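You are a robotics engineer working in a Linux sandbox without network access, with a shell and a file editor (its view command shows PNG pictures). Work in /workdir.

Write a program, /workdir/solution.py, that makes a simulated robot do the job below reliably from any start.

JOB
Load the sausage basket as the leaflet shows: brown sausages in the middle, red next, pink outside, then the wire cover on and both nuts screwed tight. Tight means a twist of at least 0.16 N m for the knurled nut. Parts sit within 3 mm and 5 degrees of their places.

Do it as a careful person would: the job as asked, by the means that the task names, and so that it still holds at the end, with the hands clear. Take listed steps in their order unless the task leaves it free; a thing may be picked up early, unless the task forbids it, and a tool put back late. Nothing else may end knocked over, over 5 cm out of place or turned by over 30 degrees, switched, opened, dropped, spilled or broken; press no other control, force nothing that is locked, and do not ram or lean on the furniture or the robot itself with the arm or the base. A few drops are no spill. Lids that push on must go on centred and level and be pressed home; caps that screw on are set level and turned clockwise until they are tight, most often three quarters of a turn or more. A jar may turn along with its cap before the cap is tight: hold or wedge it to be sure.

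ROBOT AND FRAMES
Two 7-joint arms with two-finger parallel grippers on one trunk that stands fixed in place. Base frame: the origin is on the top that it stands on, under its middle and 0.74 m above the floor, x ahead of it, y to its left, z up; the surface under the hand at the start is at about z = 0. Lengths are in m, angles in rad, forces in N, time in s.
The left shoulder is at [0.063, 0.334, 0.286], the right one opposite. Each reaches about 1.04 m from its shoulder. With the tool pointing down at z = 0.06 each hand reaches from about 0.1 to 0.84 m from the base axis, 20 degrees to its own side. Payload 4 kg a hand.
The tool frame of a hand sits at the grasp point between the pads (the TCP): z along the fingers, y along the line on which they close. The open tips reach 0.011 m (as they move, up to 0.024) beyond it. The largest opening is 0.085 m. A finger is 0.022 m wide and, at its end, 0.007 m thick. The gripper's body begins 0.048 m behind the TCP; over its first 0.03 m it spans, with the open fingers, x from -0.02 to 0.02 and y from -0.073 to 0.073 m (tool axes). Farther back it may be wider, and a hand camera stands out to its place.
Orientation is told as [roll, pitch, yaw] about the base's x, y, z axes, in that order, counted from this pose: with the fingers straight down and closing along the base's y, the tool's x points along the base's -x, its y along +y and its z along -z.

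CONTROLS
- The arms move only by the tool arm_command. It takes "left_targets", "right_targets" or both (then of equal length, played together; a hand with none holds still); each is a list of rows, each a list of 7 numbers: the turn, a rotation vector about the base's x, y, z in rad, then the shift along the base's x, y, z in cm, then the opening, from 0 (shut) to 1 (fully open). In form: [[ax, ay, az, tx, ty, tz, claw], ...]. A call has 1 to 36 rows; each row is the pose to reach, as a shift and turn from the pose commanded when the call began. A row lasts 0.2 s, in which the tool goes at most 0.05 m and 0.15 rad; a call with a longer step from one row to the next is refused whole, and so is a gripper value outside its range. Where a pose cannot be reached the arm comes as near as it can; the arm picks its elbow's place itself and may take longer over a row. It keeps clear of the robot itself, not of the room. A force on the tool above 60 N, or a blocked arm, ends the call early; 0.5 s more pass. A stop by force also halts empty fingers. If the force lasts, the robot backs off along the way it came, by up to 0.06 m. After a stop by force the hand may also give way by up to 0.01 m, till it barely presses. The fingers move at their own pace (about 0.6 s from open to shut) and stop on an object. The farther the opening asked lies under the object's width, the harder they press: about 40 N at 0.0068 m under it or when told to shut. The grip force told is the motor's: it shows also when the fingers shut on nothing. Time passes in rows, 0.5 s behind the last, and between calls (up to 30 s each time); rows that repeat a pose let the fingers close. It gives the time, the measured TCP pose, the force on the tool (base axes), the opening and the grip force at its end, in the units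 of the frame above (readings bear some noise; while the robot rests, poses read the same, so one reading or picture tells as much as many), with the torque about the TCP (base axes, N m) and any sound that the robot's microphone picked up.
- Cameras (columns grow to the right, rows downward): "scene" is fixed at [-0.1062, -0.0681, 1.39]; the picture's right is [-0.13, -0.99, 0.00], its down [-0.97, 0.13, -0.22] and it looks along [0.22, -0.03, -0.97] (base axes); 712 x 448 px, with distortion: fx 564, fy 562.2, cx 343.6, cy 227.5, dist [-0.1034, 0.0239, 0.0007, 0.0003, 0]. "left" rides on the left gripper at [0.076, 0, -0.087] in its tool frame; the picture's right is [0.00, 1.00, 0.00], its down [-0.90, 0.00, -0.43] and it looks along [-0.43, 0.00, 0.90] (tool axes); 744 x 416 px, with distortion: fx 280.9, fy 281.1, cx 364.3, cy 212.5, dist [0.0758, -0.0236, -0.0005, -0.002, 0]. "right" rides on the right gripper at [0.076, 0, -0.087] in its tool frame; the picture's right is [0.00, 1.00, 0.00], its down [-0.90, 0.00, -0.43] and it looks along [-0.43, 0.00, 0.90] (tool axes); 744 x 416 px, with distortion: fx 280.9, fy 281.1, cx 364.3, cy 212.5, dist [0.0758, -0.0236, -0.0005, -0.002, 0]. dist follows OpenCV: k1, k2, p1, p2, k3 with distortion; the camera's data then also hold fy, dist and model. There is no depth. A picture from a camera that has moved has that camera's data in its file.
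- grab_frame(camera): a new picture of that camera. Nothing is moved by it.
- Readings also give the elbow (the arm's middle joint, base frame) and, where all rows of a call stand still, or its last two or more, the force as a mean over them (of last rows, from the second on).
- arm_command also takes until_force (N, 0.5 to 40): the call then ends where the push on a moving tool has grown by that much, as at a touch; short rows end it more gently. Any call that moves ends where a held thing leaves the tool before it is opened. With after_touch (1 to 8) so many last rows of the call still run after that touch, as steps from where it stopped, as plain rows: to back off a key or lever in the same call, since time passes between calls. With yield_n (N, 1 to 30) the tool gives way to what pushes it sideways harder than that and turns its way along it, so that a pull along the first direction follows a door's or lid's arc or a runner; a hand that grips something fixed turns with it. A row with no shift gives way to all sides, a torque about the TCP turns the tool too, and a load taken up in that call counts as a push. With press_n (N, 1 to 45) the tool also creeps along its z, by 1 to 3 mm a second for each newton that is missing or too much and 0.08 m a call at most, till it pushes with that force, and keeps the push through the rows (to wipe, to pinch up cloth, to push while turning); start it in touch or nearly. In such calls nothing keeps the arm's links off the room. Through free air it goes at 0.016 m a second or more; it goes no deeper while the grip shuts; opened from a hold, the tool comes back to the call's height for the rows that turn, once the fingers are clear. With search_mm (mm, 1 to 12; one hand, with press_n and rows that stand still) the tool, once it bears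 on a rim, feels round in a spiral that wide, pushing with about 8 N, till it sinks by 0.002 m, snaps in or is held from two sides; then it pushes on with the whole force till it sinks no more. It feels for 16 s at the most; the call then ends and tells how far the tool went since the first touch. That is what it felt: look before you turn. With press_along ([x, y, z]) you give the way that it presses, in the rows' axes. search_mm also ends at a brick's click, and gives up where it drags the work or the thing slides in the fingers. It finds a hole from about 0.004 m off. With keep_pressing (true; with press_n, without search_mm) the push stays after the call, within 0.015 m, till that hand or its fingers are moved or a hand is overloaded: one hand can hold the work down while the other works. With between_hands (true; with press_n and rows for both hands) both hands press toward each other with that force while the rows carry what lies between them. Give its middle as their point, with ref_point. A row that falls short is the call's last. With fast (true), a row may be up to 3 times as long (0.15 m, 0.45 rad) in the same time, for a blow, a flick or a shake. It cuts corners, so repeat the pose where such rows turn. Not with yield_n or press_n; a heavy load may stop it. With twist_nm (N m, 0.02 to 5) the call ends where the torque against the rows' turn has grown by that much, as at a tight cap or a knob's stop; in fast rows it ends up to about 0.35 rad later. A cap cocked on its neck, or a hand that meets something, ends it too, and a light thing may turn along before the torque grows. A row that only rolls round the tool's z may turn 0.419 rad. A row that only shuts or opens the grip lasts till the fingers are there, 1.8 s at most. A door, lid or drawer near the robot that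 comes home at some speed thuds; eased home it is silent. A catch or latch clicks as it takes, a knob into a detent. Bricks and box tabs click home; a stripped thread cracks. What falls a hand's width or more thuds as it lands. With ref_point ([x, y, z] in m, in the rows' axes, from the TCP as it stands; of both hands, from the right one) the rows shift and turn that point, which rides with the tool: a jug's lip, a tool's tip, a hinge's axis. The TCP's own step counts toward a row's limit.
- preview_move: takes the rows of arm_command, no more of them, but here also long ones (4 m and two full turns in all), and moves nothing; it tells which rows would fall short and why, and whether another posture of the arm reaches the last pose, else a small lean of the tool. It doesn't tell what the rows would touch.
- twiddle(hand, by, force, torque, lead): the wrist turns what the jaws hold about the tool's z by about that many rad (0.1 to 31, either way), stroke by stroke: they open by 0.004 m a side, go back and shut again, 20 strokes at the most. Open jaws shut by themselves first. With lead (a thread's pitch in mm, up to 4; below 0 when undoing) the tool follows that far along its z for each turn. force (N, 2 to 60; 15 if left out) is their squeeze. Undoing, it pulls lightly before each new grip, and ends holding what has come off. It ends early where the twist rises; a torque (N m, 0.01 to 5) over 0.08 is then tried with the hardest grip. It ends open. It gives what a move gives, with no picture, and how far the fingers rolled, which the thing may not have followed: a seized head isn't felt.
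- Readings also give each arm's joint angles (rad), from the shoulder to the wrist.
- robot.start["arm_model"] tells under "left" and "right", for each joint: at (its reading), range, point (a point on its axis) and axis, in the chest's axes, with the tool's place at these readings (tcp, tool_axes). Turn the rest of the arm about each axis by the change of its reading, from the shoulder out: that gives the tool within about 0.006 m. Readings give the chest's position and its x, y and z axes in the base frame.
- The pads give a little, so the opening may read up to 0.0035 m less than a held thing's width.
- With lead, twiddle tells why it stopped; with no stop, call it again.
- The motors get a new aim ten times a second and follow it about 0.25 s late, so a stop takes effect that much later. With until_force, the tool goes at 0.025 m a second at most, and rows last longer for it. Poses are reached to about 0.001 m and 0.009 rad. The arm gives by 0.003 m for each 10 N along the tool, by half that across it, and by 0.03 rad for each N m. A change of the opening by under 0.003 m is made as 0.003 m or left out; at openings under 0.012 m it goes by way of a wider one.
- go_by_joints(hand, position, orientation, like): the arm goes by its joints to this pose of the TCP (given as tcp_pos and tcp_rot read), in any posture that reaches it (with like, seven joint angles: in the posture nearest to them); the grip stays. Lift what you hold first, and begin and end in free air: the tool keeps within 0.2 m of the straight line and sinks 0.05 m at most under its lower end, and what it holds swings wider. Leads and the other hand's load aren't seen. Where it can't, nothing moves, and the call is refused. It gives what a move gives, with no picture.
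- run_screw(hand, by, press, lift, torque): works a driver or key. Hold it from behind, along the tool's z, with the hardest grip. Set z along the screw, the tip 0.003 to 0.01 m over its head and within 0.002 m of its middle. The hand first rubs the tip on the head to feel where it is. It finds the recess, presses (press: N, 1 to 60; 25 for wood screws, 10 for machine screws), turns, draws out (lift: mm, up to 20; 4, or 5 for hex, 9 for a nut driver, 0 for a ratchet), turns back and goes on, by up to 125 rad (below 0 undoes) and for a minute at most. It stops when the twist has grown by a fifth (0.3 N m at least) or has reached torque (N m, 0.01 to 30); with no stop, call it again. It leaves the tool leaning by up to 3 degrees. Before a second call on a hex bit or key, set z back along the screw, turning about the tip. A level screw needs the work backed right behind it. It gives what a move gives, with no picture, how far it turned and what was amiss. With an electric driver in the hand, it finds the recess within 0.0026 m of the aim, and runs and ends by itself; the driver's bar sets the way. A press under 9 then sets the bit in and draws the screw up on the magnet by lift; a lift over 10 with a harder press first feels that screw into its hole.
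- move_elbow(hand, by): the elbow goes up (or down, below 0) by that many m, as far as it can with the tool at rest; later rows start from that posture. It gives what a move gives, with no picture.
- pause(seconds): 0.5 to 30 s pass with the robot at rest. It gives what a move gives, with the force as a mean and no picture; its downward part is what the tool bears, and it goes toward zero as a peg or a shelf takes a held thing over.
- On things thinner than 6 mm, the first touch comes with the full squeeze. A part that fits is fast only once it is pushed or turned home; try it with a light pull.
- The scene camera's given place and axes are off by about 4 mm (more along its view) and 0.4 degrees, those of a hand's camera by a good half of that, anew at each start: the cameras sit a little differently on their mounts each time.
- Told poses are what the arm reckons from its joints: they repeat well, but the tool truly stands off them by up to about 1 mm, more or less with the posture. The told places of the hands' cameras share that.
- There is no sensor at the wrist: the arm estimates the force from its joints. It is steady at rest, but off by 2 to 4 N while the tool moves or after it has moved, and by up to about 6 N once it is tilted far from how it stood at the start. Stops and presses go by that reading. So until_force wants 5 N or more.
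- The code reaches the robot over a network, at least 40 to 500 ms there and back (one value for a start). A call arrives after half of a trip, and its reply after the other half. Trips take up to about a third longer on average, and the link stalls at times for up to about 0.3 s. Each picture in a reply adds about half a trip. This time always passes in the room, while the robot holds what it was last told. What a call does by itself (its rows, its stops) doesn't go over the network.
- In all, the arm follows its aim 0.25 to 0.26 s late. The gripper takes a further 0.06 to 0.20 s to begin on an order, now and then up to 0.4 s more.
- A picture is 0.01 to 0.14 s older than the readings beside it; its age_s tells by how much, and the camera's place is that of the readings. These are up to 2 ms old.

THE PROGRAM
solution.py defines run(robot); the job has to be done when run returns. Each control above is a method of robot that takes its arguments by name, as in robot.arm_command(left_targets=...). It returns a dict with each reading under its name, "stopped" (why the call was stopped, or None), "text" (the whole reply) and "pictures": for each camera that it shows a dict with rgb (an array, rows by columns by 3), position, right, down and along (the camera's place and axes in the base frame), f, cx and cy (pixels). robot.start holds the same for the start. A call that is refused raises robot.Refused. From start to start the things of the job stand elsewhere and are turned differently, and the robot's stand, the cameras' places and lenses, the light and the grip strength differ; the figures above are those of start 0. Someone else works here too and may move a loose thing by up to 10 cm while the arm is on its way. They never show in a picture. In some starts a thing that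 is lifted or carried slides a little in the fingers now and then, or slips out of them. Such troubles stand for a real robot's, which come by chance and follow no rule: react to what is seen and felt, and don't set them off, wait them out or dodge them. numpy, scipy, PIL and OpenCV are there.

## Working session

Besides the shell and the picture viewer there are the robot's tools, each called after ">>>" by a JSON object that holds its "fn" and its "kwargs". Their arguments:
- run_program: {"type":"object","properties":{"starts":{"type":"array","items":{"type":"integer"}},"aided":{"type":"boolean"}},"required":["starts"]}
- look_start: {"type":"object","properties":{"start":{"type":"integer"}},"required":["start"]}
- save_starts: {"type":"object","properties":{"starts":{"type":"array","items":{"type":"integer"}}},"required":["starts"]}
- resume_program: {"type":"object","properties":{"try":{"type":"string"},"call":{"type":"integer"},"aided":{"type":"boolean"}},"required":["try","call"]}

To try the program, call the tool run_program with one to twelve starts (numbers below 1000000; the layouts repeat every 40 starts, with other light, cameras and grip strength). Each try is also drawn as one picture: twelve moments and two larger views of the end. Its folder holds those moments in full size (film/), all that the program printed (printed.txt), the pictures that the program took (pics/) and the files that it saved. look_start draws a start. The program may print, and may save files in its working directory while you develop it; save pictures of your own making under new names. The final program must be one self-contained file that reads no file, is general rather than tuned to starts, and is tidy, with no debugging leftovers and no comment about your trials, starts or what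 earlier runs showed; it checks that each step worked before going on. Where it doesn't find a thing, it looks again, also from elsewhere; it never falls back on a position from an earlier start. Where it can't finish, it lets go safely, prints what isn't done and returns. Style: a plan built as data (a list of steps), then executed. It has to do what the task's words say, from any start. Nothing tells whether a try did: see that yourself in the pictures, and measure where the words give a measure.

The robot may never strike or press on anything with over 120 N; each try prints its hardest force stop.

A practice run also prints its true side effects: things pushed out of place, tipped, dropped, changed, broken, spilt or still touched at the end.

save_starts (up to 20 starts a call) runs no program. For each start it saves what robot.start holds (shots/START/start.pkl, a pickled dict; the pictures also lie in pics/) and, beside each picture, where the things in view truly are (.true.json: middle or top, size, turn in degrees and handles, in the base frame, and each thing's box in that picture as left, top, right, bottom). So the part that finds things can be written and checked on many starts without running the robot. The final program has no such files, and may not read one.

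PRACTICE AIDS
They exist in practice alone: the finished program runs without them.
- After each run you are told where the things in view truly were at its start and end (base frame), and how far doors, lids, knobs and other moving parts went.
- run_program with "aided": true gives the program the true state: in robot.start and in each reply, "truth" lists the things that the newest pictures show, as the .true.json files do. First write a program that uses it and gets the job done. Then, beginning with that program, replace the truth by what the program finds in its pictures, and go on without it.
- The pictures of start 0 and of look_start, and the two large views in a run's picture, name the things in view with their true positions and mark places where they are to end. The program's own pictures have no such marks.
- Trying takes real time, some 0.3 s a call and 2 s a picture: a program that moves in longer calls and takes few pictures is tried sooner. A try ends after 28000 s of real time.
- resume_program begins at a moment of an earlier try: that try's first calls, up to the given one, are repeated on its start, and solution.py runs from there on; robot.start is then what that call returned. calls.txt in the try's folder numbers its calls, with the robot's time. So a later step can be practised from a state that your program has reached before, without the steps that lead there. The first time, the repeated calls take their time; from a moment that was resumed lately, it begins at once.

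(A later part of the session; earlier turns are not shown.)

```bash
cd /workdir && cat src/c_things.py src/f_body.py
```

```text
# ---------------------------------------------------------------- things, and ways to take them

BASKET_BARS = [bar for side in (1, -1) for bar in (
    ((-0.137, side * 0.060 - 0.003, 0.004), (0.137, side * 0.060 + 0.003, 0.022)),
    ((side * 0.127 - 0.010, -0.057, 0.004), (side * 0.127 + 0.010, 0.057, 0.0125)),
    ((-0.117, side * 0.033 - 0.005, 0.004), (0.117, side * 0.033 + 0.005, 0.0135)))]


@dataclass(eq=False)
class Thing:
    """Sausages and nuts have their frame in the middle, basket and cover at the underside."""
    kind: str
    frame: np.ndarray
    turned: float = None    # how far a nut is screwed on, once its thread has caught
    tight: bool = False

    @property
    def place(self):
        return self.frame[:3, 3]

    def solids(self):
        frame = self.frame
        if self.kind in SAUSAGES:
            return [box(frame, -SAUSAGE_HALF * X, SAUSAGE_HALF * X, SAUSAGE_RADIUS)]
        if self.kind == "nut":
            return [box(frame, (-0.005, -0.005, -0.001), (0.005, 0.005, 0.001), 0.007)]
        if self.kind == "cover":
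            return [box(frame, (-0.13, -0.052, 0), (0.13, 0.052, 0.003)),
                    box(frame, (-0.05, -0.009, 0.006), (0.05, 0.009, 0.043))]
        return ([box(frame, *bar) for bar in BASKET_BARS]
                + [box(frame, (-0.117, y - 0.005, 0), (0.117, y + 0.005, 0.027)) for y in (0.033, -0.033)]
                + [box(frame, (x, 0, 0), (x, 0, STUD_SHOULDER - 0.007), 0.007) for x in (STUD_X, -STUD_X)])


@dataclass(eq=False)
class Goal:
    """Where a thing is to go: a frame on another thing or, without one, on the table."""
    seat: np.ndarray
    base: Thing = None

    @property
    def frame(self):
        return self.base.frame @ self.seat if self.base else self.seat


@dataclass
class Grip:
    """How the fingers take one kind of thing."""
    width: float        # the opening that reads when it is held
    squeeze: float      # the opening to ask for
    ready: float        # the opening on the way down
    release: float      # the opening that lets it go
    middle: float       # the height in the thing's frame that the fingers aim at
    depth: float        # how far below that the tips go
    floor: float        # how far below that a corner of the tips may go
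    yaws: tuple
    rolls: tuple
    shifts: tuple
    outline: list       # the thing as balls, in its frame

    def tool(self, pitch, shift=0.0):
        """The tool's pose in the thing's frame."""
        axes = turn(1, pitch) @ DOWN
        depth = min(self.depth, self.floor - 0.011 * abs(np.sin(pitch)))
        tip = np.array([shift, 0, self.middle]) + axes[:, 2] * depth / np.cos(pitch)
        return pose(tip - finger_reach(self.width) * axes[:, 2], axes)

    def load(self, in_hand):
        """The held thing as balls in the tool frame."""
        balls = np.array(self.outline, float)
        return [np.column_stack([carry(in_hand, balls[:, :3]), balls[:, 3]])]


GRIPS = dict.fromkeys(SAUSAGES, Grip(
    0.0223, 0.0195, 0.036, 0.029, 0.0, 0.0065, 0.009, (0, np.pi), (0, 0.15, -0.15, 0.3, -0.3), (0, 0.012, -0.012),
    [(x, 0, 0, SAUSAGE_RADIUS) for x in np.linspace(-SAUSAGE_HALF, SAUSAGE_HALF, 5)]))
GRIPS["cover"] = Grip(
    0.018, 0.0, 0.04, 0.034, HANDLE_Z, 0.012, 0.016, (0, np.pi), (0,), (0,),
    [(x, y, 0.003, 0.003) for x in np.linspace(-0.134, 0.134, 7) for y in (-0.05, 0.05)])
GRIPS["nut"] = Grip(
    0.0248, 0.0, 0.04, 0.033, 0.0, 0.004, 0.006, tuple(np.arange(12) * np.pi / 6), (0,), (0,),
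    [(0, 0, 0, 0.008)])
PITCHES = (0, 0.15, -0.15, 0.3, -0.3, 0.45, -0.45, 0.6, -0.6, 0.8, -0.8)
NEAR, HOVER = 0.028, 0.075


def approach(tool):
    """The poses from which a hand comes to a tool pose: from afar along its fingers, then straight down."""
    near = shifted(tool, NEAR * Z)
    return [shifted(near, -HOVER * tool[:3, 2]), near, tool]


@dataclass
class Reach:
    """A way to bring a hand to a frame: the frame is turned by `variant`, and the tool stands at `tool` in that."""
    cost: float
    target: object
    variant: np.ndarray
    tool: np.ndarray
    joints: np.ndarray
    sweep: float

    def tool_at(self, frame):
        return frame @ self.variant @ self.tool


def screwed(tool, centre, angle):
    """A tool pose turned clockwise about the upright through a point, going down with the thread."""
    axes = turn(2, -angle)
    return pose(centre - axes @ centre - Z * NUT_LEAD * angle / (2 * np.pi), axes) @ tool


def easiest_reach(space, targets, tool, variants, start, bound=np.inf, sweep=0.0):
    """Of (target, frame, small solids) and (cost, variant), the cheapest Reach under the bound, or None.

    With a sweep, the hand must also be able to turn that far about the target.
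    """
    best = None
    for (cost, variant), (target, frame, small) in itertools.product(variants, targets):
        tools = approach(frame @ variant @ tool)
        tools += [screwed(tools[2], frame[:3, 3], a) for a in np.linspace(0, sweep, int(np.ceil(sweep / 0.5)) + 1)[1:]]
        if cost >= bound or not all(0.25 < norm(space.arm.stretch(t)) < 0.72 for t in tools):
            continue
        gap = min(space.hand_gap(t) for t in tools[:2] + tools[3:])
        fit = min(space.hand_gap(t, small) for t in tools[2:]) if gap > 0.008 else -1
        if fit < -0.007 or space.hand_gap(tools[2]) < -0.0005:
            continue
        cost += 30 * max(0.025 - gap, 0) + 400 * max(0.001 - fit, 0)
        found = space.posture(tools) if cost < bound else None
        if found:
            cost += found[0] + 0.03 * norm(found[1] - start)
            if cost < bound:
                best, bound = Reach(cost, target, variant, tool, found[1], sweep), cost
    return best


def variants_of(yaws, rolls=(0,)):
    return [(2 * abs(roll), pose(axes=turn(2, yaw) @ turn(0, roll)) @ pose(0.025 * max(abs(roll) - 0.17, 0) * Z))
            for roll in rolls for yaw in yaws]


def leaflet_solid(frame, half_width=0.21):
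    """A leaflet that leans back from the middle of its front foot."""
    return box(frame @ pose(axes=turn(1, np.pi / 6)), (0, -half_width, -0.05), (0.15, half_width, 0.305))


def tall_things(edge, leaflet):
    """Fence, leaflets and the next job's gear; a leaflet that is not yet seen may stand anywhere at the back."""
    room = np.eye(4)
    return [box(room, (-2, -3, -1), (2, edge - 0.02, 3)), box(room, (0.9, -3, -1), (2, 3, 3)),
            box(room, (0.1, edge + 0.94, -1), (2, 3, 0.25)), leaflet_solid(flat(0.44, edge + 1.18, 0, 0), 0.4),
            leaflet_solid(flat(0.44, edge + 0.4, 0, 0), 0.4) if leaflet is None else leaflet_solid(leaflet)]


# ---------------------------------------------------------------- moving

class Body:
    """The robot's controls, in terms of poses."""

    def __init__(self, robot):
        self.robot, self.reply = robot, robot.start
        self.asked = dict.fromkeys(HANDS, FULL_OPENING)
        self.random = np.random.default_rng(0)

    def joints(self, hand):
        return np.array(self.reply[hand + "_joint angles"])

    def tool(self, hand):
        return pose(self.reply[hand + "_tcp_pos"], Rotation.from_euler("xyz", self.reply[hand + "_tcp_rot"]).as_matrix() @ DOWN)

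    def opening(self, hand):
        return self.reply[hand + "_opening"]

    def call(self, control, **arguments):
        """Runs a control and tells why it was stopped, if it was."""
        try:
            self.reply = getattr(self.robot, control)(**arguments)
        except self.robot.Refused as refusal:
            raise Trouble(f"{control} was refused: {refusal}") from None
        return self.reply["stopped"]

    def travel(self, hand, goal, space):
        """Goes to a posture by short joint moves along a clear route."""
        arm, here = ARMS[hand], self.joints(hand)
        for via in space.route(here, goal, self.random):
            for joints in np.linspace(here, via, int(abs(via - here)[:6].max() / 0.9) + 2)[1:]:
                tool = arm.tool(joints)
                stop = self.call("go_by_joints", hand=hand, position=tool[:3, 3].tolist(), like=joints.tolist(),
                                 orientation=Rotation.from_matrix(tool[:3, :3] @ DOWN).as_euler("xyz").tolist())
                if stop or abs(self.joints(hand) - joints).max() > 0.25:
                    raise Trouble(stop or "the arm came to another posture")
            here = via

    def follow(self, hand, tools, opening=None, **options):
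        """Sets the fingers, then goes through the poses, one a row; tells why it was stopped, if it was."""
        here = self.tool(hand)
        if opening not in (None, self.asked[hand]):
            self.asked[hand], tools = opening, [here, *tools]
        rows = [[*Rotation.from_matrix(tool[:3, :3] @ here[:3, :3].T).as_rotvec().tolist(),
                 *(100 * (tool[:3, 3] - here[:3, 3])).tolist(), float(self.asked[hand] / FULL_OPENING)] for tool in tools]
        return self.call("arm_command", **{hand + "_targets": rows}, **options) if rows else None

    def line(self, hand, tool, step):
        """Poses from here to the tool pose, at most a step apart."""
        here = self.tool(hand)
        spin, shift = Rotation.from_matrix(tool[:3, :3] @ here[:3, :3].T).as_rotvec(), tool[:3, 3] - here[:3, 3]
        count = int(max(norm(shift) / step, norm(spin) / 0.1)) + 1
        return [pose(here[:3, 3] + shift * f, Rotation.from_rotvec(spin * f).as_matrix() @ here[:3, :3])
                for f in np.linspace(0, 1, count + 1)[1:]]

    def move(self, hand, tool, step=0.02, within=0.004):
        """Goes straight through free air, correcting until the pose reads right."""
        for _ in range(3):
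            stop = self.follow(hand, self.line(hand, tool, step) + [tool])
            if stop:
                raise Trouble(stop)
            if norm(self.tool(hand)[:3, 3] - tool[:3, 3]) < within:
                return
        if norm(self.tool(hand)[:3, 3] - tool[:3, 3]) > max(within, 0.0015):
            raise Trouble("the hand did not come to its pose")

    def lower(self, hand, tool, force):
        """Goes slowly down to the pose or to a touch; tells how far above the pose the hand is."""
        for _ in range(2):
            stop = self.follow(hand, self.line(hand, tool, 0.003), until_force=force)
            short = self.tool(hand)[2, 3] - tool[2, 3]
            if not stop or short < 0.003 or self.push(hand) > 4:
                break
        return short

    def push(self, hand):
        """The upward force on the resting tool."""
        self.call("pause", seconds=0.6)
        return self.reply[hand + "_mean force"][2]

    def fingers(self, hand, opening):
        self.follow(hand, [], opening)
```

```bash
cd /workdir && cat src/g_job.py
```

```text
# ---------------------------------------------------------------- the job

SWEEPS = (3.0, 2.0, 1.4, 1.0, 0.6)
START_TURN, RUN_DOWN, MOST_TURN = 0.5, 5.7 * 2 * np.pi, 8 * 2 * np.pi
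TIGHT_TWIST = 0.22
NUDGES = 0.0013 * np.array([(0, 0, 0), (0, 0, 0), (1, 0, 0), (-1, 0, 0), (0, 1, 0), (0, -1, 0)])


@dataclass
class Hold:
    hand: str
    thing: Thing
    in_hand: np.ndarray     # the thing's frame in the tool frame


class Job:
    def __init__(self, robot):
        self.robot, self.body = robot, Body(robot)
        self.table = Table(self.body)
        self.hold = None

    # ---- looking

    def look(self, camera):
        view = View(self.robot.grab_frame(camera=camera), camera, self.body)
        hold = self.hold
        if hold:
            hold.thing.frame = self.body.tool(hold.hand) @ hold.in_hand
        self.table.update(view)
        if hold:
            now = inverse(self.body.tool(hold.hand)) @ hold.thing.frame
            now[:3, :3] = hold.in_hand[:3, :3]; now[1,3]=0
            if norm(now[:3,3]-hold.in_hand[:3,3])>0.0012: hold.in_hand = now
        DEBUG(self,view)

    def survey(self):
        for y, x in itertools.product((0.17, 0.55), (0.12, 0.4)):
            self.view_of(np.array([x, self.table.edge + y, 0]))
        self.look('scene')

    def view_of(self, point, height=0.4):
        options = []
        for hand in HANDS:
            space = self.space(hand, 0.04)
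            for yaw, lean in itertools.product(np.arange(8) * np.pi / 4, (0, 0.25, 0.5, -0.2)):
                axes = turn(2, yaw) @ turn(1, lean) @ DOWN
                sight = axes @ unit(np.array([-0.2, 0, 1]))
                tool = pose(point + sight * height / sight[2] - axes @ (0.076, 0, -0.087), axes)
                found = space.hand_gap(tool) > 0.04 and space.posture([tool])
                if found:
                    options.append((found[0] + 2 * (1 + sight[2]) + 0.1 * norm(found[1] - self.body.joints(hand)), hand, found[1]))
        _, hand, joints = min(options, key=lambda o: o[0])
        self.travel(hand, joints)
        self.look(hand)

    # ---- moving

    def space(self, hand, opening):
        """The room for planning a hand's work, with the other arm at rest."""
        return Space(hand, self.table.tall(), RESTS[other_hand(hand)], opening)

    def travel(self, hand, joints):
        """Takes one hand to a posture, after the other has gone to rest."""
        body, hold = self.body, self.hold
        for who, goal in ((other_hand(hand), RESTS[other_hand(hand)]), (hand, joints)):
            if abs(body.joints(who) - goal).max() > (0.02 if who == hand else 0.15):
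                load = GRIPS[hold.thing.kind].load(hold.in_hand) if hold and hold.hand == who else ()
                body.travel(who, goal, Space(who, self.table.tall(), body.joints(other_hand(who)), body.opening(who), load))

    def rise(self):
        """Brings both hands up from among the things."""
        for hand in HANDS:
            tool = self.body.tool(hand)
            if tool[2, 3] < 0.115:
                self.body.follow(hand, self.body.line(hand, shifted(tool, 0.025 * Z), 0.01))
                tool = self.body.tool(hand)
                back = max(0.125 - tool[2, 3], 0) / tool[2, 2] * tool[:3, 2]
                self.body.follow(hand, self.body.line(hand, shifted(tool, back), 0.02))

    # ---- choosing

    def way_to_take(self, hand, things, tool, bound=np.inf, sweep=0.0):
        grip = GRIPS[things[0].kind]
        return easiest_reach(self.space(hand, grip.ready), [(t, t.frame, self.table.solids(t)) for t in things], tool,
                             variants_of(grip.yaws, grip.rolls), self.body.joints(hand), bound, sweep)

    def way_to_put(self, hand, thing, goals, tool, bound=np.inf):
        grip, small = GRIPS[thing.kind], self.table.solids(thing)
        sweep = START_TURN if thing.kind == "nut" and goals[0].base else 0.0
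        return easiest_reach(self.space(hand, grip.release), [(goal, goal.frame, small) for goal in goals], tool,
                             variants_of(grip.yaws, grip.rolls[:3]), self.body.joints(hand), bound, sweep)

    def transfer(self, things, goals, bound=np.inf):
        """The easiest hand and way to take one of the things so that it can be put at one of the goals."""
        grip, best = GRIPS[things[0].kind], None
        for shift, pitch, hand in itertools.product(grip.shifts, PITCHES, HANDS):
            cost, tool = 1.5 * abs(pitch) + 30 * abs(shift), grip.tool(pitch, shift)
            put = self.way_to_put(hand, things[0], goals, tool, bound - cost)
            take = put and self.way_to_take(hand, things, tool, bound - cost - put.cost)
            if take:
                best, bound = (hand, take), cost + put.cost + take.cost
        return best

    # ---- handling

    def come_to(self, hand, reach):
        """Brings the open fingers down round a thing, looking twice on the way; gives the approach."""
        thing, body = reach.target, self.body
        planned = reach.tool_at(thing.frame)
        body.fingers(hand, GRIPS[thing.kind].ready)
        self.travel(hand, reach.joints)
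        for within in (0.004, 0.0008):
            self.look(hand)
            tools = approach(reach.tool_at(thing.frame))
            if thing not in self.table.things or apart(tools[2], planned):
                raise Trouble(f"the {thing.kind} is not where it was")
            body.move(hand, tools[1], within=within)
        if body.lower(hand, tools[2], 8) > 0.005:
            raise Trouble(f"something is in the fingers' way at the {thing.kind}")
        return tools

    def take(self, hand, reach):
        thing, body = reach.target, self.body
        tools = self.come_to(hand, reach)
        body.fingers(hand, GRIPS[thing.kind].squeeze)
        in_hand = inverse(body.tool(hand)) @ thing.frame @ reach.variant
        in_hand[1, 3] = 0
        self.hold = Hold(hand, thing, in_hand)
        LOG('take',hand,thing.kind,body.opening(hand),body.reply[hand+'_grip_force'],reach.cost,reach.tool[0,2])
        self.check_hold()
        body.move(hand, tools[1], step=0.01)
        body.move(hand, tools[0])

    def check_hold(self):
        hold = self.hold
        if abs(self.body.opening(hold.hand) - GRIPS[hold.thing.kind].width) > 0.002:
            self.hold = None
            self.body.fingers(hold.hand, GRIPS[hold.thing.kind].ready)
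            raise Trouble(f"the {hold.thing.kind} is not in the fingers")

    def bring(self, goals):
        """Carries the held thing to just above the easiest of the goals; gives its Reach, or None if there is none."""
        hold, body = self.hold, self.body
        for _ in range(3):
            reach = self.way_to_put(hold.hand, hold.thing, goals, inverse(hold.in_hand))
            if not reach:
                return None
            planned = reach.tool_at(reach.target.frame)
            self.travel(hold.hand, reach.joints)
            self.check_hold()
            self.look(hold.hand)
            if not apart(self.aim(reach), planned):
                body.move(hold.hand, approach(self.aim(reach))[1])
                return reach
        raise Trouble("the goal keeps changing")

    def aim(self, reach):
        """The tool pose that puts the held thing at its goal, by the newest look."""
        return reach.target.frame @ reach.variant @ inverse(self.hold.in_hand)

    def let_go(self):
        hand, grip, body = self.hold.hand, GRIPS[self.hold.thing.kind], self.body
        self.hold.thing.frame, self.hold = body.tool(hand) @ self.hold.in_hand, None
        self.withdraw(hand, grip)

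    def withdraw(self, hand, grip):
        body = self.body
        body.fingers(hand, grip.release)
        tools = approach(body.tool(hand))
        body.move(hand, tools[1], step=0.01)
        body.fingers(hand, grip.ready)
        body.move(hand, tools[0])
        self.look(hand)

    def set_down(self, spots):
        """Puts the held thing on one of the free spots of the table."""
        reach = self.bring(spots)
        if not reach:
            raise Trouble(f"no free spot for the {self.hold.thing.kind}")
        self.body.lower(self.hold.hand, shifted(self.aim(reach), -0.002 * Z), 6)
        self.let_go()

    def fit(self, reach):
        """Lowers the held thing into its seat, aiming anew until it goes home."""
        hold, body = self.hold, self.body
        for nudge in NUDGES:
            self.look(hold.hand)
            self.check_hold()
            tool = self.aim(reach)
            if apart(approach(tool)[1], body.tool(hold.hand)):
                raise Trouble("the basket is not where it was")
            tool = shifted(tool, reach.target.frame[:3, :3] @ nudge)
            body.move(hold.hand, shifted(tool, 0.02 * Z), within=0.0004)
            short = body.lower(hold.hand, shifted(tool, -0.002 * Z), 6) - 0.002
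            LOG('fit',hold.thing.kind,short,body.reply[hold.hand+'_ft_force'])
            if short < 0.004 and (hold.thing.kind != "nut" or self.start_thread()):
                return True
            body.move(hold.hand, approach(tool)[1], step=0.005)
        return False

    def start_thread(self):
        """Turns the nut a little on the stud, and tries with a light pull whether the thread has caught."""
        hand, body = self.hold.hand, self.body
        start = body.tool(hand)
        centre = (start @ self.hold.in_hand)[:3, 3]
        body.follow(hand, stroke(shifted(start, -0.001 * Z), centre, 0, START_TURN))
        heights = []
        for lift in (0.0025, 0.0025):
            body.follow(hand, body.line(hand, shifted(body.tool(hand), lift * Z), 0.002))
            heights.append(body.tool(hand)[2, 3])
        LOG('pull',heights[0]-start[2,3],heights[1]-heights[0],body.reply[hand+'_ft_force'])
        if heights[1] - heights[0] < 0.0013:
            self.hold.thing.turned = START_TURN
            body.follow(hand, [shifted(body.tool(hand), -0.0025 * Z)])
            return True
        body.follow(hand, stroke(start, centre, START_TURN, -0.1))
        return False

    # ---- the steps

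    def seats(self, step):
        return [Goal(seat, self.table.basket) for seat in step.seats]

    def open_seats(self, step):
        return [goal for goal in self.seats(step) if not any(step.check(t, goal) for t in self.table.of(step.kind))]

    def put_on(self, step):
        """Fills one of the step's open seats."""
        goals = self.open_seats(step)
        if self.hold and self.hold.thing.kind != step.kind:
            self.set_down(self.table.free_spots(self.hold.thing))
        if not self.hold:
            things = [t for t in self.table.of(step.kind) if not any(step.check(t, goal) for goal in self.seats(step))]
            if not things:
                self.survey()
                raise Trouble(f"no loose {step.kind} was to be seen")
            way = self.transfer(things, goals)
            if not way:
                return self.relay(things, goals)
            self.take(*way)
        reach = self.bring(goals)
        if reach and self.fit(reach):
            self.let_go()
        else:
            self.set_down(self.table.free_spots(self.hold.thing))

    def relay(self, things, goals):
        """Where no single grip serves both ends, moves a thing to a spot from which one does."""
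        for spot in self.table.free_spots(things[0]):
            way = self.transfer([Thing(things[0].kind, spot.frame)], goals, 3) and self.transfer(things, [spot])
            if way:
                LOG('relay',spot.frame[:3,3])
                self.take(*way)
                return self.set_down([spot])
        raise Trouble(f"no hand gets the {things[0].kind} to the basket")

    def tighten(self, step):
        """Screws one nut down, stroke by stroke, till the twist has risen and the fingers slip."""
        nut, grip, body = next(t for t in self.table.of("nut") if not t.tight), GRIPS["nut"], self.body
        bound, way = np.inf, None
        for sweep, pitch, hand in itertools.product(SWEEPS, PITCHES, HANDS):
            cost = 2 / sweep + 1.5 * abs(pitch)
            reach = self.way_to_take(hand, [nut], grip.tool(pitch), bound - cost, sweep)
            if reach:
                bound, way = cost + reach.cost, (hand, reach)
        if not way:
            raise Trouble("no hand can turn the nut")
        hand, reach = way
        LOG('tighten',hand,reach.sweep,reach.tool[0,2],bound,reach.joints)
        start, space = self.come_to(hand, reach)[2], self.space(hand, grip.release)
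        centre, angle, stops = nut.place.copy(), 0.0, []
        while not nut.tight and nut.turned < MOST_TURN:
            if angle:
                body.follow(hand, stroke(start, centre, angle, 0), grip.release)
            body.fingers(hand, grip.squeeze)
            if abs(body.opening(hand) - grip.width) > 0.002 or space.link_gap(body.joints(hand)) < 0.005:
                break
            last = sum(stops[-4:]) >= 3
            feeling = nut.turned >= RUN_DOWN and not last
            sweep = min(reach.sweep, 1.0 if feeling or last else max(RUN_DOWN - nut.turned, 0.5))
            stop = body.follow(hand, stroke(start, centre, 0, sweep), **({"twist_nm": TIGHT_TWIST} if feeling else {}))
            angle = (heading(start) - heading(body.tool(hand)) + 0.5) % (2 * np.pi) - 0.5
            if stop and not feeling:
                break
            stops += [bool(stop)] if feeling else []
            start = shifted(start, -Z * NUT_LEAD * angle / (2 * np.pi) * (nut.turned < RUN_DOWN))
            nut.turned, nut.tight = nut.turned + angle, last
        LOG('turned',nut.turned,nut.tight,stops,body.joints(hand),space.link_gap(body.joints(hand)))
        self.withdraw(hand, grip)
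        if not nut.tight:
            raise Trouble("the nut did not come tight")

    def recover(self):
        if self.hold:
            try:
                self.check_hold()
            except Trouble as trouble:
                print(trouble)
        if not self.hold:
            for hand in HANDS:
                self.body.fingers(hand, max(self.body.asked[hand], 0.033))
        self.rise()


def stroke(tool, centre, first, last):
    """The poses of a clockwise turn about a nut, between two angles."""
    return [screwed(tool, centre, a) for a in np.linspace(first, last, int(abs(last - first) / 0.135) + 2)[1:]]


def apart(a, b):
    """Whether two poses differ so much that a way planned for one does not serve for the other."""
    return norm(a[:3, 3] - b[:3, 3]) > 0.018 or abs(a[:3, :3] - b[:3, :3]).max() > 0.25


def sits(thing, goal):
    off = inverse(goal.frame) @ thing.frame
    return norm(off[:2, 3]) < 0.003 and abs(off[2, 3]) < 0.004


def is_started(nut, goal):
    return nut.turned is not None and norm((nut.place - goal.frame[:3, 3])[:2]) < 0.004


def is_tight(nut, goal):
    return is_started(nut, goal) and nut.tight


@dataclass
class Step:
    name: str
    kind: str
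    seats: list     # frames on the basket
    action: object
    check: object


def slots(x):
    return [flat(side * x, 0, SLOT_Z, np.pi / 2) for side in (1, -1)]


STUDS = [flat(side * STUD_X, 0, 0.057, 0) for side in (1, -1)]
PLAN = [
    Step("brown sausages in the middle", "brown", slots(0.019), Job.put_on, sits),
    Step("red sausages next to them", "red", slots(0.057), Job.put_on, sits),
    Step("pink sausages outside", "pink", slots(0.095), Job.put_on, sits),
    Step("wire cover on the studs", "cover", [flat(0, 0, STUD_SHOULDER, 0)], Job.put_on, sits),
    Step("nuts started on the studs", "nut", STUDS, Job.put_on, is_started),
    Step("nuts screwed tight", "nut", STUDS, Job.tighten, is_tight),
]


def run(robot):
    job = Job(robot)
    job.survey()
    for step in PLAN:
        for attempt in range(6):
            if not job.open_seats(step):
                break
            try:
                step.action(job, step)
            except Trouble as trouble:
                LOG('TROUBLE',job.body.reply['time'],step.name, trouble)
                job.recover()
    for hand in HANDS:
        job.travel(hand, RESTS[hand])
    job.look('scene')
    LOG('END',[s.name for s in PLAN if job.open_seats(s)])
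```

```bash
cd /workdir && cat src/dev_truth.py src/dev_table.py src/dev_log.py tools/mock.py tools/geo.py
```

```text
KIND={'beef sausage':'brown','chorizo sausage':'red','pork sausage':'pink','knurled nut':'nut','wire cover':'cover','sausage basket':'basket'}
def to_things(T):
    out=[];leaf=[]
    for t in T:
        k=KIND.get(t['name']); c=t['centre']; a=np.radians(t['yaw'])
        if t['name']=='leaflet': leaf.append(flat(c[0],c[1],0,a+np.pi/2)@flat(-0.095,0,0,0))
        if not k: continue
        if k in('cover','basket'): f=flat(c[0],c[1],c[2]-t['size'][2]/2,a)
        elif k=='nut': f=flat(*c,0)
        else: f=flat(*c,a+np.pi/2)
        th=Thing(k,f); th.tilt=t['tilt']; out.append(th)
    return out,leaf

import pickle
class View:
    def __init__(self, reply, camera, body):
        self.truth = reply.get("truth", [])
        self.camera = camera
class Table:
    def __init__(self, body):
        self.things, self.leaflet, self.boards = [], None, {}
        v=[t for t in body.robot.start['truth'] if t['name'].split()[0] in('corn','courgette','onion')]
        self.edge = min(t['centre'][1] for t in v)-0.758 if v else EDGES[round(body.robot.start['right_tcp_pos'][0],2)]
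        self.update(View(body.robot.start,'scene',body))
    def of(self, kind):
        return [t for t in self.things if t.kind == kind]
    def update(self, view):
        seen, leaf = to_things(view.truth)
        for l in leaf:
            if l[1,3] < self.edge+0.8: self.leaflet = l
        used=[]
        for t in view.truth:
            if t['name']=='meat board': self.boards[round(t['centre'][1],1)]=t
        for s in sorted(seen,key=lambda s:min([norm(t.place-s.place) for t in self.of(s.kind)]+[9])):
            c=[t for t in self.of(s.kind) if t not in used]
            full=len(self.of(s.kind))>=(1 if s.kind in('basket','cover') else 2)
            t=min(c,key=lambda t:norm(t.place-s.place)) if c else None
            if t is not None and (full or norm(t.place-s.place)<0.04):
                if abs(wrap(heading(s.frame)-heading(t.frame)))>np.pi/2: s.frame=s.frame@flat(0,0,0,np.pi)
                if s.kind=='nut': s.frame[:3,:3]=t.frame[:3,:3]
                t.frame=s.frame; t.tilt=s.tilt; used.append(t)
            else: self.things.append(s); used.append(s)
    @property
    def basket(self): return self.of('basket')[0]
    def tall(self): return tall_things(self.edge,self.leaflet)
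    def solids(self, but=None): return [s for t in self.things if t is not but for s in t.solids()]
    def free_spots(self, thing):
        random=np.random.default_rng(1); out=[]
        B=[box(flat(*b['centre'],np.radians(b['yaw'])),-np.array(b['size'])/2,np.array(b['size'])/2) for b in self.boards.values()]
        S=self.solids(thing)+TRUNK+self.tall()+B
        for i in range(600):
            f=flat(random.uniform(0.08,0.55),self.edge+random.uniform(0.08,0.62),{'nut':0.008,'cover':0}.get(thing.kind,0.0115),random.uniform(0,np.pi))
            if distance(carry(f,np.array(GRIPS[thing.kind].outline,float)[:,:3]),S).min()>0.035: out.append(Goal(f))
        return sorted(out,key=lambda g:norm(g.frame[:3,3]-self.basket.place-0.1*X))[:25]
EDGES={0.37:-0.48,0.35:-0.43}

np.set_printoptions(precision=4,suppress=True,linewidth=220)
_J=[None,0]
def LOG(*a):
    open('log.txt','a').write(' '.join(str(round(float(x),4) if isinstance(x,(float,np.floating)) else x) for x in a)+'\n')
    if a[0] in('TROUBLE','END','relay'): print(*[round(float(x),4) if isinstance(x,(float,np.floating)) else x for x in a])
def DEBUG(job,view):
    b=job.body; _J[1]+=1
    rec=dict(camera=view.camera,truth=view.truth,reply={k:v for k,v in b.reply.items() if k not in('pictures','truth')},held=job.hold and (job.hold.hand,job.hold.thing.kind,job.hold.in_hand),edge=job.table.edge)
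    pickle.dump(rec,open(f'look{_J[1]:03d}.pkl','wb'))
def STOP(job,what):
    pickle.dump(0,open('stop.pkl','wb')); raise SystemExit
"""kinematics-only stand-in for the robot, to exercise the planner"""
import sys,time,os; sys.path.insert(0,'/workdir/tools')
SRC=os.environ.get('SRC','a_head b_arm c_things f_body dev_truth g_job').split()
exec(''.join(open(f'/workdir/src/{f}.py').read() for f in SRC))
import pickle,json
from plan import things as T0
from fence import edge as true_edge
np.set_printoptions(precision=3,suppress=True,linewidth=200)
NOTES=[]
def LOG(*a):
    if a[0]=='TROUBLE': NOTES.append('['+str(a[-1])+']')
    if a[0]=='relay': NOTES.append('relay')
    if a[0]=='tighten': NOTES.append(f'T{a[1][0]}{a[2]}/{-a[3]:.2f}')
    if a[0]=='take': NOTES.append(f'{a[2][0]}{a[1][0]}{-a[6]:+.1f}/{a[5]:.1f}')
    if a[0]=='END' and a[1]: NOTES.append(f'FAIL{a[1]}')
def DEBUG(*a): pass
class Mock:
    class Refused(Exception): pass
    def __init__(s,n,seed):
        st=pickle.load(open(f'/workdir/shots/{n%40}/start.pkl','rb')); s.q={h:np.array(st[h+'_joint angles']) for h in HANDS}; s.o=dict.fromkeys(HANDS,0.085)
        s.things,leaf=to_things(T0(n%40)); s.edge=true_edge(n%40); leaf=[l for l in leaf if l[1,3]<s.edge+0.8]
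        B=[t for t in s.things if t.kind=='basket'][0]; s.leaf=leaf[0] if leaf else flat(0.52,B.place[1],0,0)
        s.boards=[t for t in T0(n%40) if t['name']=='meat board']
        rnd=np.random.default_rng(n); s.held=None; s.t=0; s.calls=0; s.mingap=1; s.far=0
        for k,c in dict(brown=2,red=2,pink=2,nut=2).items():
            while len([t for t in s.things if t.kind==k])<c: s.things.append(Thing(k,flat(rnd.uniform(0.1,0.3),s.edge+0.06,0.008 if k=='nut' else 0.0115,0)))
        if n>=40:
            for t in rnd.permutation(s.things)[:4]:
                for _ in range(30):
                    f=shifted(t.frame,[*rnd.uniform(-0.07,0.07,2),0]); g=Thing(t.kind,f); P=np.vstack([carry(pose(c,a),[[0,0,0],h,-h,h*[1,-1,1],h*[-1,1,1]]) for c,a,h,r in g.solids()])
                    S=[x for u in s.things if u is not t for x in u.solids()]+TRUNK+tall_things(s.edge,s.leaf)
                    if distance(P,S).min()>0.028 and P[:,0].min()>-0.05 and P[:,1].max()<s.edge+0.7 and P[:,1].min()>s.edge+0.02: t.frame=f; break
        s.start=s.rep()
    def rep(s,stop=None):
        r=dict(stopped=stop,time=s.t); s.calls+=1
        for h in HANDS:
            T=ARMS[h].tool(s.q[h]); r.update({h+'_joint angles':list(s.q[h]),h+'_tcp_pos':T[:3,3],h+'_tcp_rot':Rotation.from_matrix(T[:3,:3]@DOWN).as_euler('xyz'),h+'_opening':s.o[h],h+'_grip_force':0,h+'_ft_force':0})
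            r[h+'_mean force']=[0,0,-8 if getattr(s,'pulled',0) else 0]
            if s.held and s.held[0]==h: s.held[1].frame=T@s.held[2]; s.far=max(s.far,T[2,3])
        return r
    def go_by_joints(s,hand,position,orientation,like):
        s.t+=1.9+2.45*abs(np.array(like)-s.q[hand]).max(); s.q[hand]=np.array(like); return s.rep()
    def pause(s,seconds): return s.rep()
    def grab_frame(s,camera): return {}
    def arm_command(s,**k):
        h=[h for h in HANDS if h+'_targets' in k][0]; A=ARMS[h]; T=A.tool(s.q[h]); rows=k[h+'_targets']; assert len(rows)<=36,len(rows); last=np.zeros(6)
        for r in rows:
            r=np.array(r); assert norm(r[3:6]-last[3:6])<=5 and norm((Rotation.from_rotvec(r[:3])*Rotation.from_rotvec(last[:3]).inv()).as_rotvec())<=0.15; last=r
            if s.held and s.held[1].kind=='nut' and abs(rows[-1][5]-0.25)<0.01: r[5]=0
            G=pose(T[:3,3]+r[3:6]/100,Rotation.from_rotvec(r[:3]).as_matrix()@T[:3,:3]); q=s.q[h].copy()
            def err(q):
                F=A.tool(q); return np.r_[G[:3,3]-F[:3,3],0.3*Rotation.from_matrix(G[:3,:3]@F[:3,:3].T).as_rotvec()]
            for it in range(6):
                e=err(q)
                if norm(e)<5e-5: break
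                p,R=A.forward(q+1e-4*np.eye(7))[3:]; F=A.tool(q); J=np.hstack([p-F[:3,3],0.3*Rotation.from_matrix(R@F[:3,:3].T).as_rotvec()]).T/1e-4
                q=np.clip(q+J.T@np.linalg.solve(J@J.T+1e-5*np.eye(6),e),A.LOW,A.HIGH)
            s.q[h]=q; s.t+=0.2; o=r[6]*0.085
            if s.held and s.held[0]==h and o>GRIPS[s.held[1].kind].width: s.held=None
            if not s.held and o<0.021:
                tip=carry(A.tool(q),0.02*Z); t=min([t for t in s.things if t.kind!='basket'],key=lambda t:norm(carry(t.frame,GRIPS[t.kind].middle*Z)-tip))
                s.held=(h,t,inverse(A.tool(q))@t.frame)
            s.o[h]=GRIPS[s.held[1].kind].width if s.held and s.held[0]==h else o
        s.pulled=rows[-1][5]>0.3; s.t+=0.5
        s.mingap=min(s.mingap,Space(h,tall_things(s.edge,s.leaf),s.q[other_hand(h)],0.03).link_gap(s.q[h]))
        return s.rep('twist' if 'twist_nm' in k else None)
class View:
    def __init__(s,*a): pass
class Table:
    def __init__(s,body):
        m=body.robot; s.things,s.edge,s.leaflet,s.boards=m.things,m.edge,m.leaf,dict(enumerate(m.boards))
    def update(s,*a,**k): pass
    def of(s,k): return [t for t in s.things if t.kind==k]
src=open('/workdir/src/dev_table.py').read(); exec('class _T:\n'+src[src.index('    @property'):src.index('EDGES=')])
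for k in('basket','tall','solids','free_spots'): setattr(Table,k,_T.__dict__[k])
if __name__=='__main__':
  for n in map(int,sys.argv[1:]):
    NOTES.clear(); m=Mock(n,0); t0=time.time(); run(m); N=[x for i,x in enumerate(NOTES) if i==0 or x!=NOTES[i-1]]
    print(n,f'{m.edge:.2f} cpu{time.time()-t0:.0f} sim{m.t:.0f} gap{m.mingap:.3f} hi{m.far:.2f}',' '.join(N).replace('+0.0','').replace('-0.0','').replace('0.','.'),flush=True)
import json,numpy as np,cv2
def load(f):
    c=json.load(open(f[:-4]+'.json')); c['rgb']=cv2.imread(f)[...,::-1].copy(); return c
def proj(c,P):
    P=np.asarray(P,float); D=P-np.array(c['position']); z=D@np.array(c['along'])
    x=D@np.array(c['right'])/z; y=D@np.array(c['down'])/z
    k1,k2,p1,p2,k3=c['dist']; r2=x*x+y*y; s=1+k1*r2+k2*r2**2+k3*r2**3
    xd=x*s+2*p1*x*y+p2*(r2+2*x*x); yd=y*s+p1*(r2+2*y*y)+2*p2*x*y
    return np.stack([c['f']*xd+c['cx'],c['fy']*yd+c['cy']],-1)
def ray(c,uv):
    K=np.array([[c['f'],0,c['cx']],[0,c['fy'],c['cy']],[0,0,1]])
    n=cv2.undistortPointsIter(np.array(uv,float).reshape(-1,1,2),K,np.array(c['dist'],float),None,None,(3,50,1e-9)).reshape(-1,2)
    d=n[:,:1]*c['right']+n[:,1:]*c['down']+c['along']; return d/np.linalg.norm(d,axis=1,keepdims=True)
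def tri(obs):
    A=0;b=0
    for c,uv in obs:
        d=ray(c,uv)[0];M=np.eye(3)-np.outer(d,d);A=A+M;b=b+M@c['position']
    p=np.linalg.solve(A,b); return p,[np.round(proj(c,p)-uv,1) for c,uv in obs]
def ortho(c,ctr,yaw,w,h,z,res):
    u=(np.arange(int(w/res))*res-w/2);v=(np.arange(int(h/res))*res-h/2)
    U,V=np.meshgrid(u,v);a=np.array([np.cos(yaw),np.sin(yaw)]);b=np.array([np.sin(yaw),-np.cos(yaw)])
    P=np.dstack([ctr[0]+U*a[0]+V*b[0],ctr[1]+U*a[1]+V*b[1],np.full_like(U,z)])
    m=proj(c,P).astype(np.float32); return cv2.remap(c['rgb'],m[...,0],m[...,1],cv2.INTER_CUBIC)
def crop(c,x0,y0,x1,y1,s,gamma=1,step=10):
    im=c['rgb'][y0:y1,x0:x1]; im=(255*(im/255.)**gamma).astype(np.uint8)
    im=cv2.resize(im,None,fx=s,fy=s,interpolation=cv2.INTER_CUBIC)
    for x in range((x0//step+1)*step,x1,step):
        X=int((x-x0+.5)*s); cv2.line(im,(X,0),(X,6),(255,255,0)); 
        if x%(2*step)==0: cv2.putText(im,str(x),(X-12,18),0,0.4,(255,255,0))
    for y in range((y0//step+1)*step,y1,step):
        Y=int((y-y0+.5)*s); cv2.line(im,(0,Y),(6,Y),(255,255,0)); 
        if y%(2*step)==0: cv2.putText(im,str(y),(8,Y+4),0,0.4,(255,255,0))
    return im
def save(f,im): cv2.imwrite(f,im[...,::-1])
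```

```bash
cd /workdir && cat build.sh; cat src/a_head.py src/b_arm.py
```

```text
#!/bin/bash
cd /workdir/src; for f in "$@"; do cat $f.py; done > ../solution.py
"""Load the sausage basket: brown, red and pink sausages, then the wire cover, then both nuts.

Lengths are in m and angles in rad. A pose is a 4 x 4 matrix in the base frame.
"""
import itertools
from dataclasses import dataclass, field

import cv2
import numpy as np
from scipy import ndimage
from scipy.spatial.transform import Rotation

HANDS = ("left", "right")
X, Y, Z = np.eye(3)
DOWN = np.diag([-1.0, 1.0, -1.0])
FULL_OPENING = 0.085

# The parts, in their own frames: x along their length, z up.
SAUSAGE_RADIUS, SAUSAGE_HALF = 0.0115, 0.0415
NUT_RADIUS, NUT_HEIGHT, NUT_LEAD = 0.0125, 0.016, 0.001
STUD_X, STUD_TOP, STUD_SHOULDER = 0.127, 0.052, 0.0395
SLOT_Z, HANDLE_Z, TIGHT_NUT_Z = 0.026, 0.035, 0.0515
SAUSAGES = ("brown", "red", "pink")


class Trouble(Exception):
    """A step did not work this time."""


# ---------------------------------------------------------------- geometry

def turn(axis, angle):
    """Rotation matrices about the coordinate axis 0, 1 or 2."""
    i, j = (axis + 1) % 3, (axis + 2) % 3
    m = np.zeros(np.shape(angle) + (3, 3))
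    m[..., axis, axis] = 1
    m[..., i, i] = m[..., j, j] = np.cos(angle)
    m[..., j, i] = np.sin(angle)
    m[..., i, j] = -m[..., j, i]
    return m


def pose(position=(0, 0, 0), axes=np.eye(3)):
    m = np.eye(4)
    m[:3, :3], m[:3, 3] = axes, position
    return m


def flat(x, y, z, yaw):
    return pose((x, y, z), turn(2, yaw))


def shifted(frame, by):
    return pose(frame[:3, 3] + by, frame[:3, :3])


def carry(frame, points):
    return np.asarray(points, float) @ frame[:3, :3].T + frame[:3, 3]


def inverse(frame):
    return pose(-frame[:3, 3] @ frame[:3, :3], frame[:3, :3].T)


def heading(frame):
    return np.arctan2(frame[1, 0], frame[0, 0])


def wrap(angle, period=2 * np.pi):
    return (angle + period / 2) % period - period / 2


def norm(vectors):
    return np.linalg.norm(vectors, axis=-1)


def unit(vectors):
    return vectors / (norm(vectors)[..., None] + 1e-12)


def box(frame, low, high, radius=0.0):
    """A solid: the box between two corners in a frame, swollen by a radius."""
    low, high = np.array(low, float), np.array(high, float)
    return carry(frame, (low + high) / 2), frame[:3, :3], (high - low) / 2, radius


def rod(start, end, radius):
    along = np.subtract(end, start)
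    axes = np.linalg.svd(along[None])[2].T
    return np.add(start, end) / 2, axes, X * norm(along) / 2, radius


def distance(points, solids):
    """From each point to the nearest of the solids; below zero inside one."""
    nearest = np.ones(points.shape[:-1])
    for centre, axes, half, radius in solids:
        over = np.abs((points - centre) @ axes) - half
        nearest = np.minimum(nearest, norm(np.maximum(over, 0)) + np.minimum(over.max(-1), 0) - radius)
    return nearest


# ---------------------------------------------------------------- the robot's shape

def finger_reach(opening):
    """How far the finger tips stand out beyond the TCP."""
    return np.sqrt(0.057 ** 2 - (opening / 2 - 0.0063) ** 2) - 0.033


def hand_balls(opening):
    """The hand as balls (x, y, z, radius) in the tool frame."""
    tip, half = finger_reach(opening), opening / 2
    balls = [(0, 0, -0.072, 0.03), (0, 0, -0.11, 0.042), (0, 0, -0.16, 0.048), (0, 0, -0.21, 0.05),
             (0.08, 0, -0.095, 0.03), (0.05, 0.025, -0.165, 0.028), (0.05, -0.025, -0.165, 0.028)]
    for side in (1, -1):
        balls += [(0, side * (0.034 + 0.4 * half), -0.066, 0.024), (0, side * (half + 0.014), tip - 0.057, 0.018),
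                  (0, side * (half + 0.008), tip - 0.036, 0.012)]
        balls += [(x, side * (half + 0.0035), tip - z, 0.004) for x in (-0.007, 0.007) for z in (0.004, 0.016)]
    return np.array(balls)


class Arm:
    """Kinematics of one arm; all methods take many postures at once."""
    UPPER, FORE, HAND = 0.4208, 0.3143, 0.3095
    LOW = np.array([-3.054, -2.199, -3.054, 0.035, -3.054, -2.042, -3.054])
    HIGH = np.array([3.054, 2.199, 3.054, 2.531, 3.054, 2.042, 3.054])
    RADII = np.array([0.05, 0.055, 0.07, 0.05, 0.045, 0.045, 0.062, 0.048])

    def __init__(self, hand):
        side = 1 if hand == "left" else -1
        self.shoulder = np.array([0.06, 0.33 * side, 0.2859])
        self.offsets = 0.0117 * side, -0.0128 * side
        self.signs = np.array([-side, 1, side, 1, side, 1, side])
        self.column = rod(self.shoulder * (1, 1, 0), self.shoulder, 0.05)

    def forward(self, joints):
        """Shoulder, elbow, wrist, TCP and the tool's axes."""
        t = np.moveaxis(joints * self.signs, -1, 0)
        first = turn(2, t[0]) @ turn(1, t[1])
        upper = first @ turn(2, t[2])
        fore = upper @ turn(1, t[3])
        tool = fore @ turn(2, t[4]) @ turn(1, t[5]) @ turn(2, t[6] + np.pi)
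        shoulder = self.shoulder + self.offsets[0] * first[..., 1]
        elbow = shoulder + self.UPPER * upper[..., 2] + self.offsets[1] * upper[..., 1]
        wrist = elbow + self.FORE * fore[..., 2]
        return shoulder, elbow, wrist, wrist + self.HAND * tool[..., 2], tool

    def tool(self, joints):
        return pose(*self.forward(joints)[3:])

    def stretch(self, tool):
        """From the shoulder to the wrist."""
        return carry(tool, -self.HAND * Z) - self.shoulder

    def solve(self, tool):
        """The postures that reach a pose, finely spaced along the first joint."""
        reach, side = self.stretch(tool), self.offsets[1]
        t0 = np.arctan2(reach[1], reach[0]) + np.linspace(-1.6, 1.6, 129)
        u = reach @ turn(2, t0) - self.offsets[0] * Y
        bend = (norm(u) ** 2 - side ** 2 - self.UPPER ** 2 - self.FORE ** 2) / (2 * self.UPPER * self.FORE)
        t3 = np.arccos(np.clip(bend, -1, 1))
        out, up = self.FORE * np.sin(t3), self.UPPER + self.FORE * bend
        swivel = u[:, 1] / np.hypot(out, side)
        real = (abs(bend) < 1) & (abs(swivel) < 1)
        t2 = np.arcsin(np.clip(swivel, -1, 1)) - np.arctan2(side, out)
        t1 = np.arctan2(u[:, 0], u[:, 2]) - np.arctan2(out * np.cos(t2) - side * np.sin(t2), up)
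        m = np.swapaxes(turn(2, t0) @ turn(1, t1) @ turn(2, t2) @ turn(1, t3), 1, 2) @ tool[:3, :3]
        t4, t5 = np.arctan2(m[:, 1, 2], m[:, 0, 2]), np.arccos(np.clip(m[:, 2, 2], -1, 1))
        t6 = np.arctan2(m[:, 2, 1], -m[:, 2, 0]) - np.pi
        joints = wrap(np.stack([t0, t1, t2, t3, t4, t5, t6], 1)[real]) * self.signs
        return joints[self.slack(joints) > 0.1]

    def slack(self, joints):
        return np.minimum(joints - self.LOW, self.HIGH - joints).min(-1)

    def balls(self, joints):
        """The middles of balls of RADII along the links, then the TCP and the tool's axes."""
        shoulder, elbow, wrist, tcp, axes = self.forward(joints)
        points = [shoulder + (elbow - shoulder) * f for f in (0.5, 0.75, 1)]
        points += [elbow + (wrist - elbow) * f for f in (0.25, 0.5, 0.75, 1)] + [wrist + 0.055 * axes[..., 2]]
        return np.stack(points, -2), tcp, axes

    def solids(self, joints):
        shoulder, elbow, wrist, tcp, axes = self.forward(joints)
        tool = pose(tcp, axes)
        return [rod(shoulder, elbow, 0.065), rod(elbow, wrist, 0.06), rod(wrist, carry(tool, -0.1 * Z), 0.05),
                box(tool, (0, -0.045, -0.17), (0.07, 0.045, -0.07), 0.03),
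                box(tool, (0, -0.045, -0.07), (0, 0.045, 0.005), 0.022)]


ARMS = {hand: Arm(hand) for hand in HANDS}
TRUNK = [arm.column for arm in ARMS.values()] + [
    rod((0, 0, 0), (0, 0, 0.07), 0.052), rod((0.01, 0, 0.09), (-0.05, 0, 0.12), 0.04),
    rod((0, 0, 0.09), (-0.2, 0, 0.75), 0.035), rod((-0.15, 0.03, 0.83), (-0.15, -0.03, 0.83), 0.11)]
RESTS = {"left": np.array([-0.5, -0.35, 0, 1.45, 0, 1.7, 0]), "right": np.array([-0.3, -0.8, -0.4, 1.45, 0, 1.85, 0])}


class Space:
    """The room that one arm has, given the tall things, the other arm and what the hand holds."""
    TRAVEL_HEIGHT = 0.085

    def __init__(self, hand, tall, other_joints, opening, load=()):
        self.arm, other = ARMS[hand], other_hand(hand)
        self.solids = tall + TRUNK + [(*solid[:3], solid[3] + 0.015) for solid in ARMS[other].solids(other_joints)]
        self.balls = np.vstack([hand_balls(opening), *load])

    def hand_gap(self, tool, small=()):
        points = carry(tool, self.balls[:, :3])
        return (np.minimum(distance(points, self.solids + list(small)), points[:, 2]) - self.balls[:, 3]).min()

    def link_gap(self, joints):
        points, tcp, axes = self.arm.balls(joints)
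        gap = np.minimum(distance(points, self.solids), points[..., 2] - self.TRAVEL_HEIGHT) - Arm.RADII
        camera = tcp + axes @ (0.06, 0, -0.12)
        return np.minimum(gap.min(-1), norm(points[..., :3, :] - camera[..., None, :]).min(-1) - 0.13)

    def travel_gap(self, joints):
        """Clearance on the way, where the hand stays above the things on the table."""
        tcp, axes = self.arm.forward(joints)[3:]
        points = tcp[..., None, :] + self.balls[:, :3] @ np.swapaxes(axes, -1, -2)
        gap = np.minimum(distance(points, self.solids), points[..., 2] - self.TRAVEL_HEIGHT) - self.balls[:, 3]
        return np.minimum(gap.min(-1), self.link_gap(joints))

    def posture(self, tools, leap=0.7):
        """The easiest posture for the first pose from which the others follow: (strain, joints) or None."""
        if not all(0.25 < norm(self.arm.stretch(tool)) < 0.72 for tool in tools):
            return None
        for count, tool in enumerate(tools):
            joints = self.arm.solve(tool)
            gap = self.link_gap(joints)
            joints, gap = joints[gap > 0.012], gap[gap > 0.012]
            if not len(joints):
                return None
            strain = (20 * np.maximum(0.07 - gap, 0) + 2 * np.maximum(0.4 - self.arm.slack(joints), 0)
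                      + 2 * np.maximum(0.7 - joints[:, 3], 0) + 2 * np.maximum(0.5 - abs(joints[:, 5]), 0)
                      + 0.3 * joints[:, 2] ** 2)
            if count == 0:
                first, last, worst = joints, joints, strain
                continue
            steps = abs(last[:, None] - joints).max(-1)
            nearest = norm(last[:, None] - joints).argmin(1)
            worst = np.maximum(worst, strain[nearest]) + 99 * (steps[np.arange(len(last)), nearest] > leap)
            last = joints[nearest]
        return (worst.min(), first[worst.argmin()]) if worst.min() < 99 else None

    def route(self, start, goal, random):
        """Postures from start to goal with clear straight joint moves between them."""
        ends = self.travel_gap(np.array([start, goal]))

        def clear(a, b):
            way = np.linspace(a, b, int(abs(b - a).max() / 0.03) + 2)
            least = np.minimum(ends[0] - 0.002 + 0.03 * norm(way - start), ends[1] - 0.002 + 0.03 * norm(way - goal))
            return bool((self.travel_gap(way) > np.minimum(least, 0.02)).all())

        if clear(start, goal):
            return [goal]
        for spread in (0.15, 0.3, 0.5, 0.8):
            vias = start + (goal - start) * random.random((400, 1)) + random.normal(0, spread, (400, 7))
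            vias = vias[(self.arm.slack(vias) > 0.1) & (self.travel_gap(vias) > 0.035)]
            outs = [via for via in vias[np.argsort(norm(vias - start))][:40] if clear(start, via)]
            ins = [via for via in vias[np.argsort(norm(vias - goal))][:40] if clear(via, goal)]
            pairs = sorted(itertools.product(outs, ins),
                           key=lambda p: norm(p[0] - start) + norm(p[1] - p[0]) + norm(goal - p[1]))
            for out, into in pairs[:60]:
                if clear(out, into):
                    return [into, goal] if clear(start, into) else [out, goal] if clear(out, goal) else [out, into, goal]
        raise Trouble("no clear way for the arm")


def other_hand(hand):
    return HANDS[1 - HANDS.index(hand)]
```

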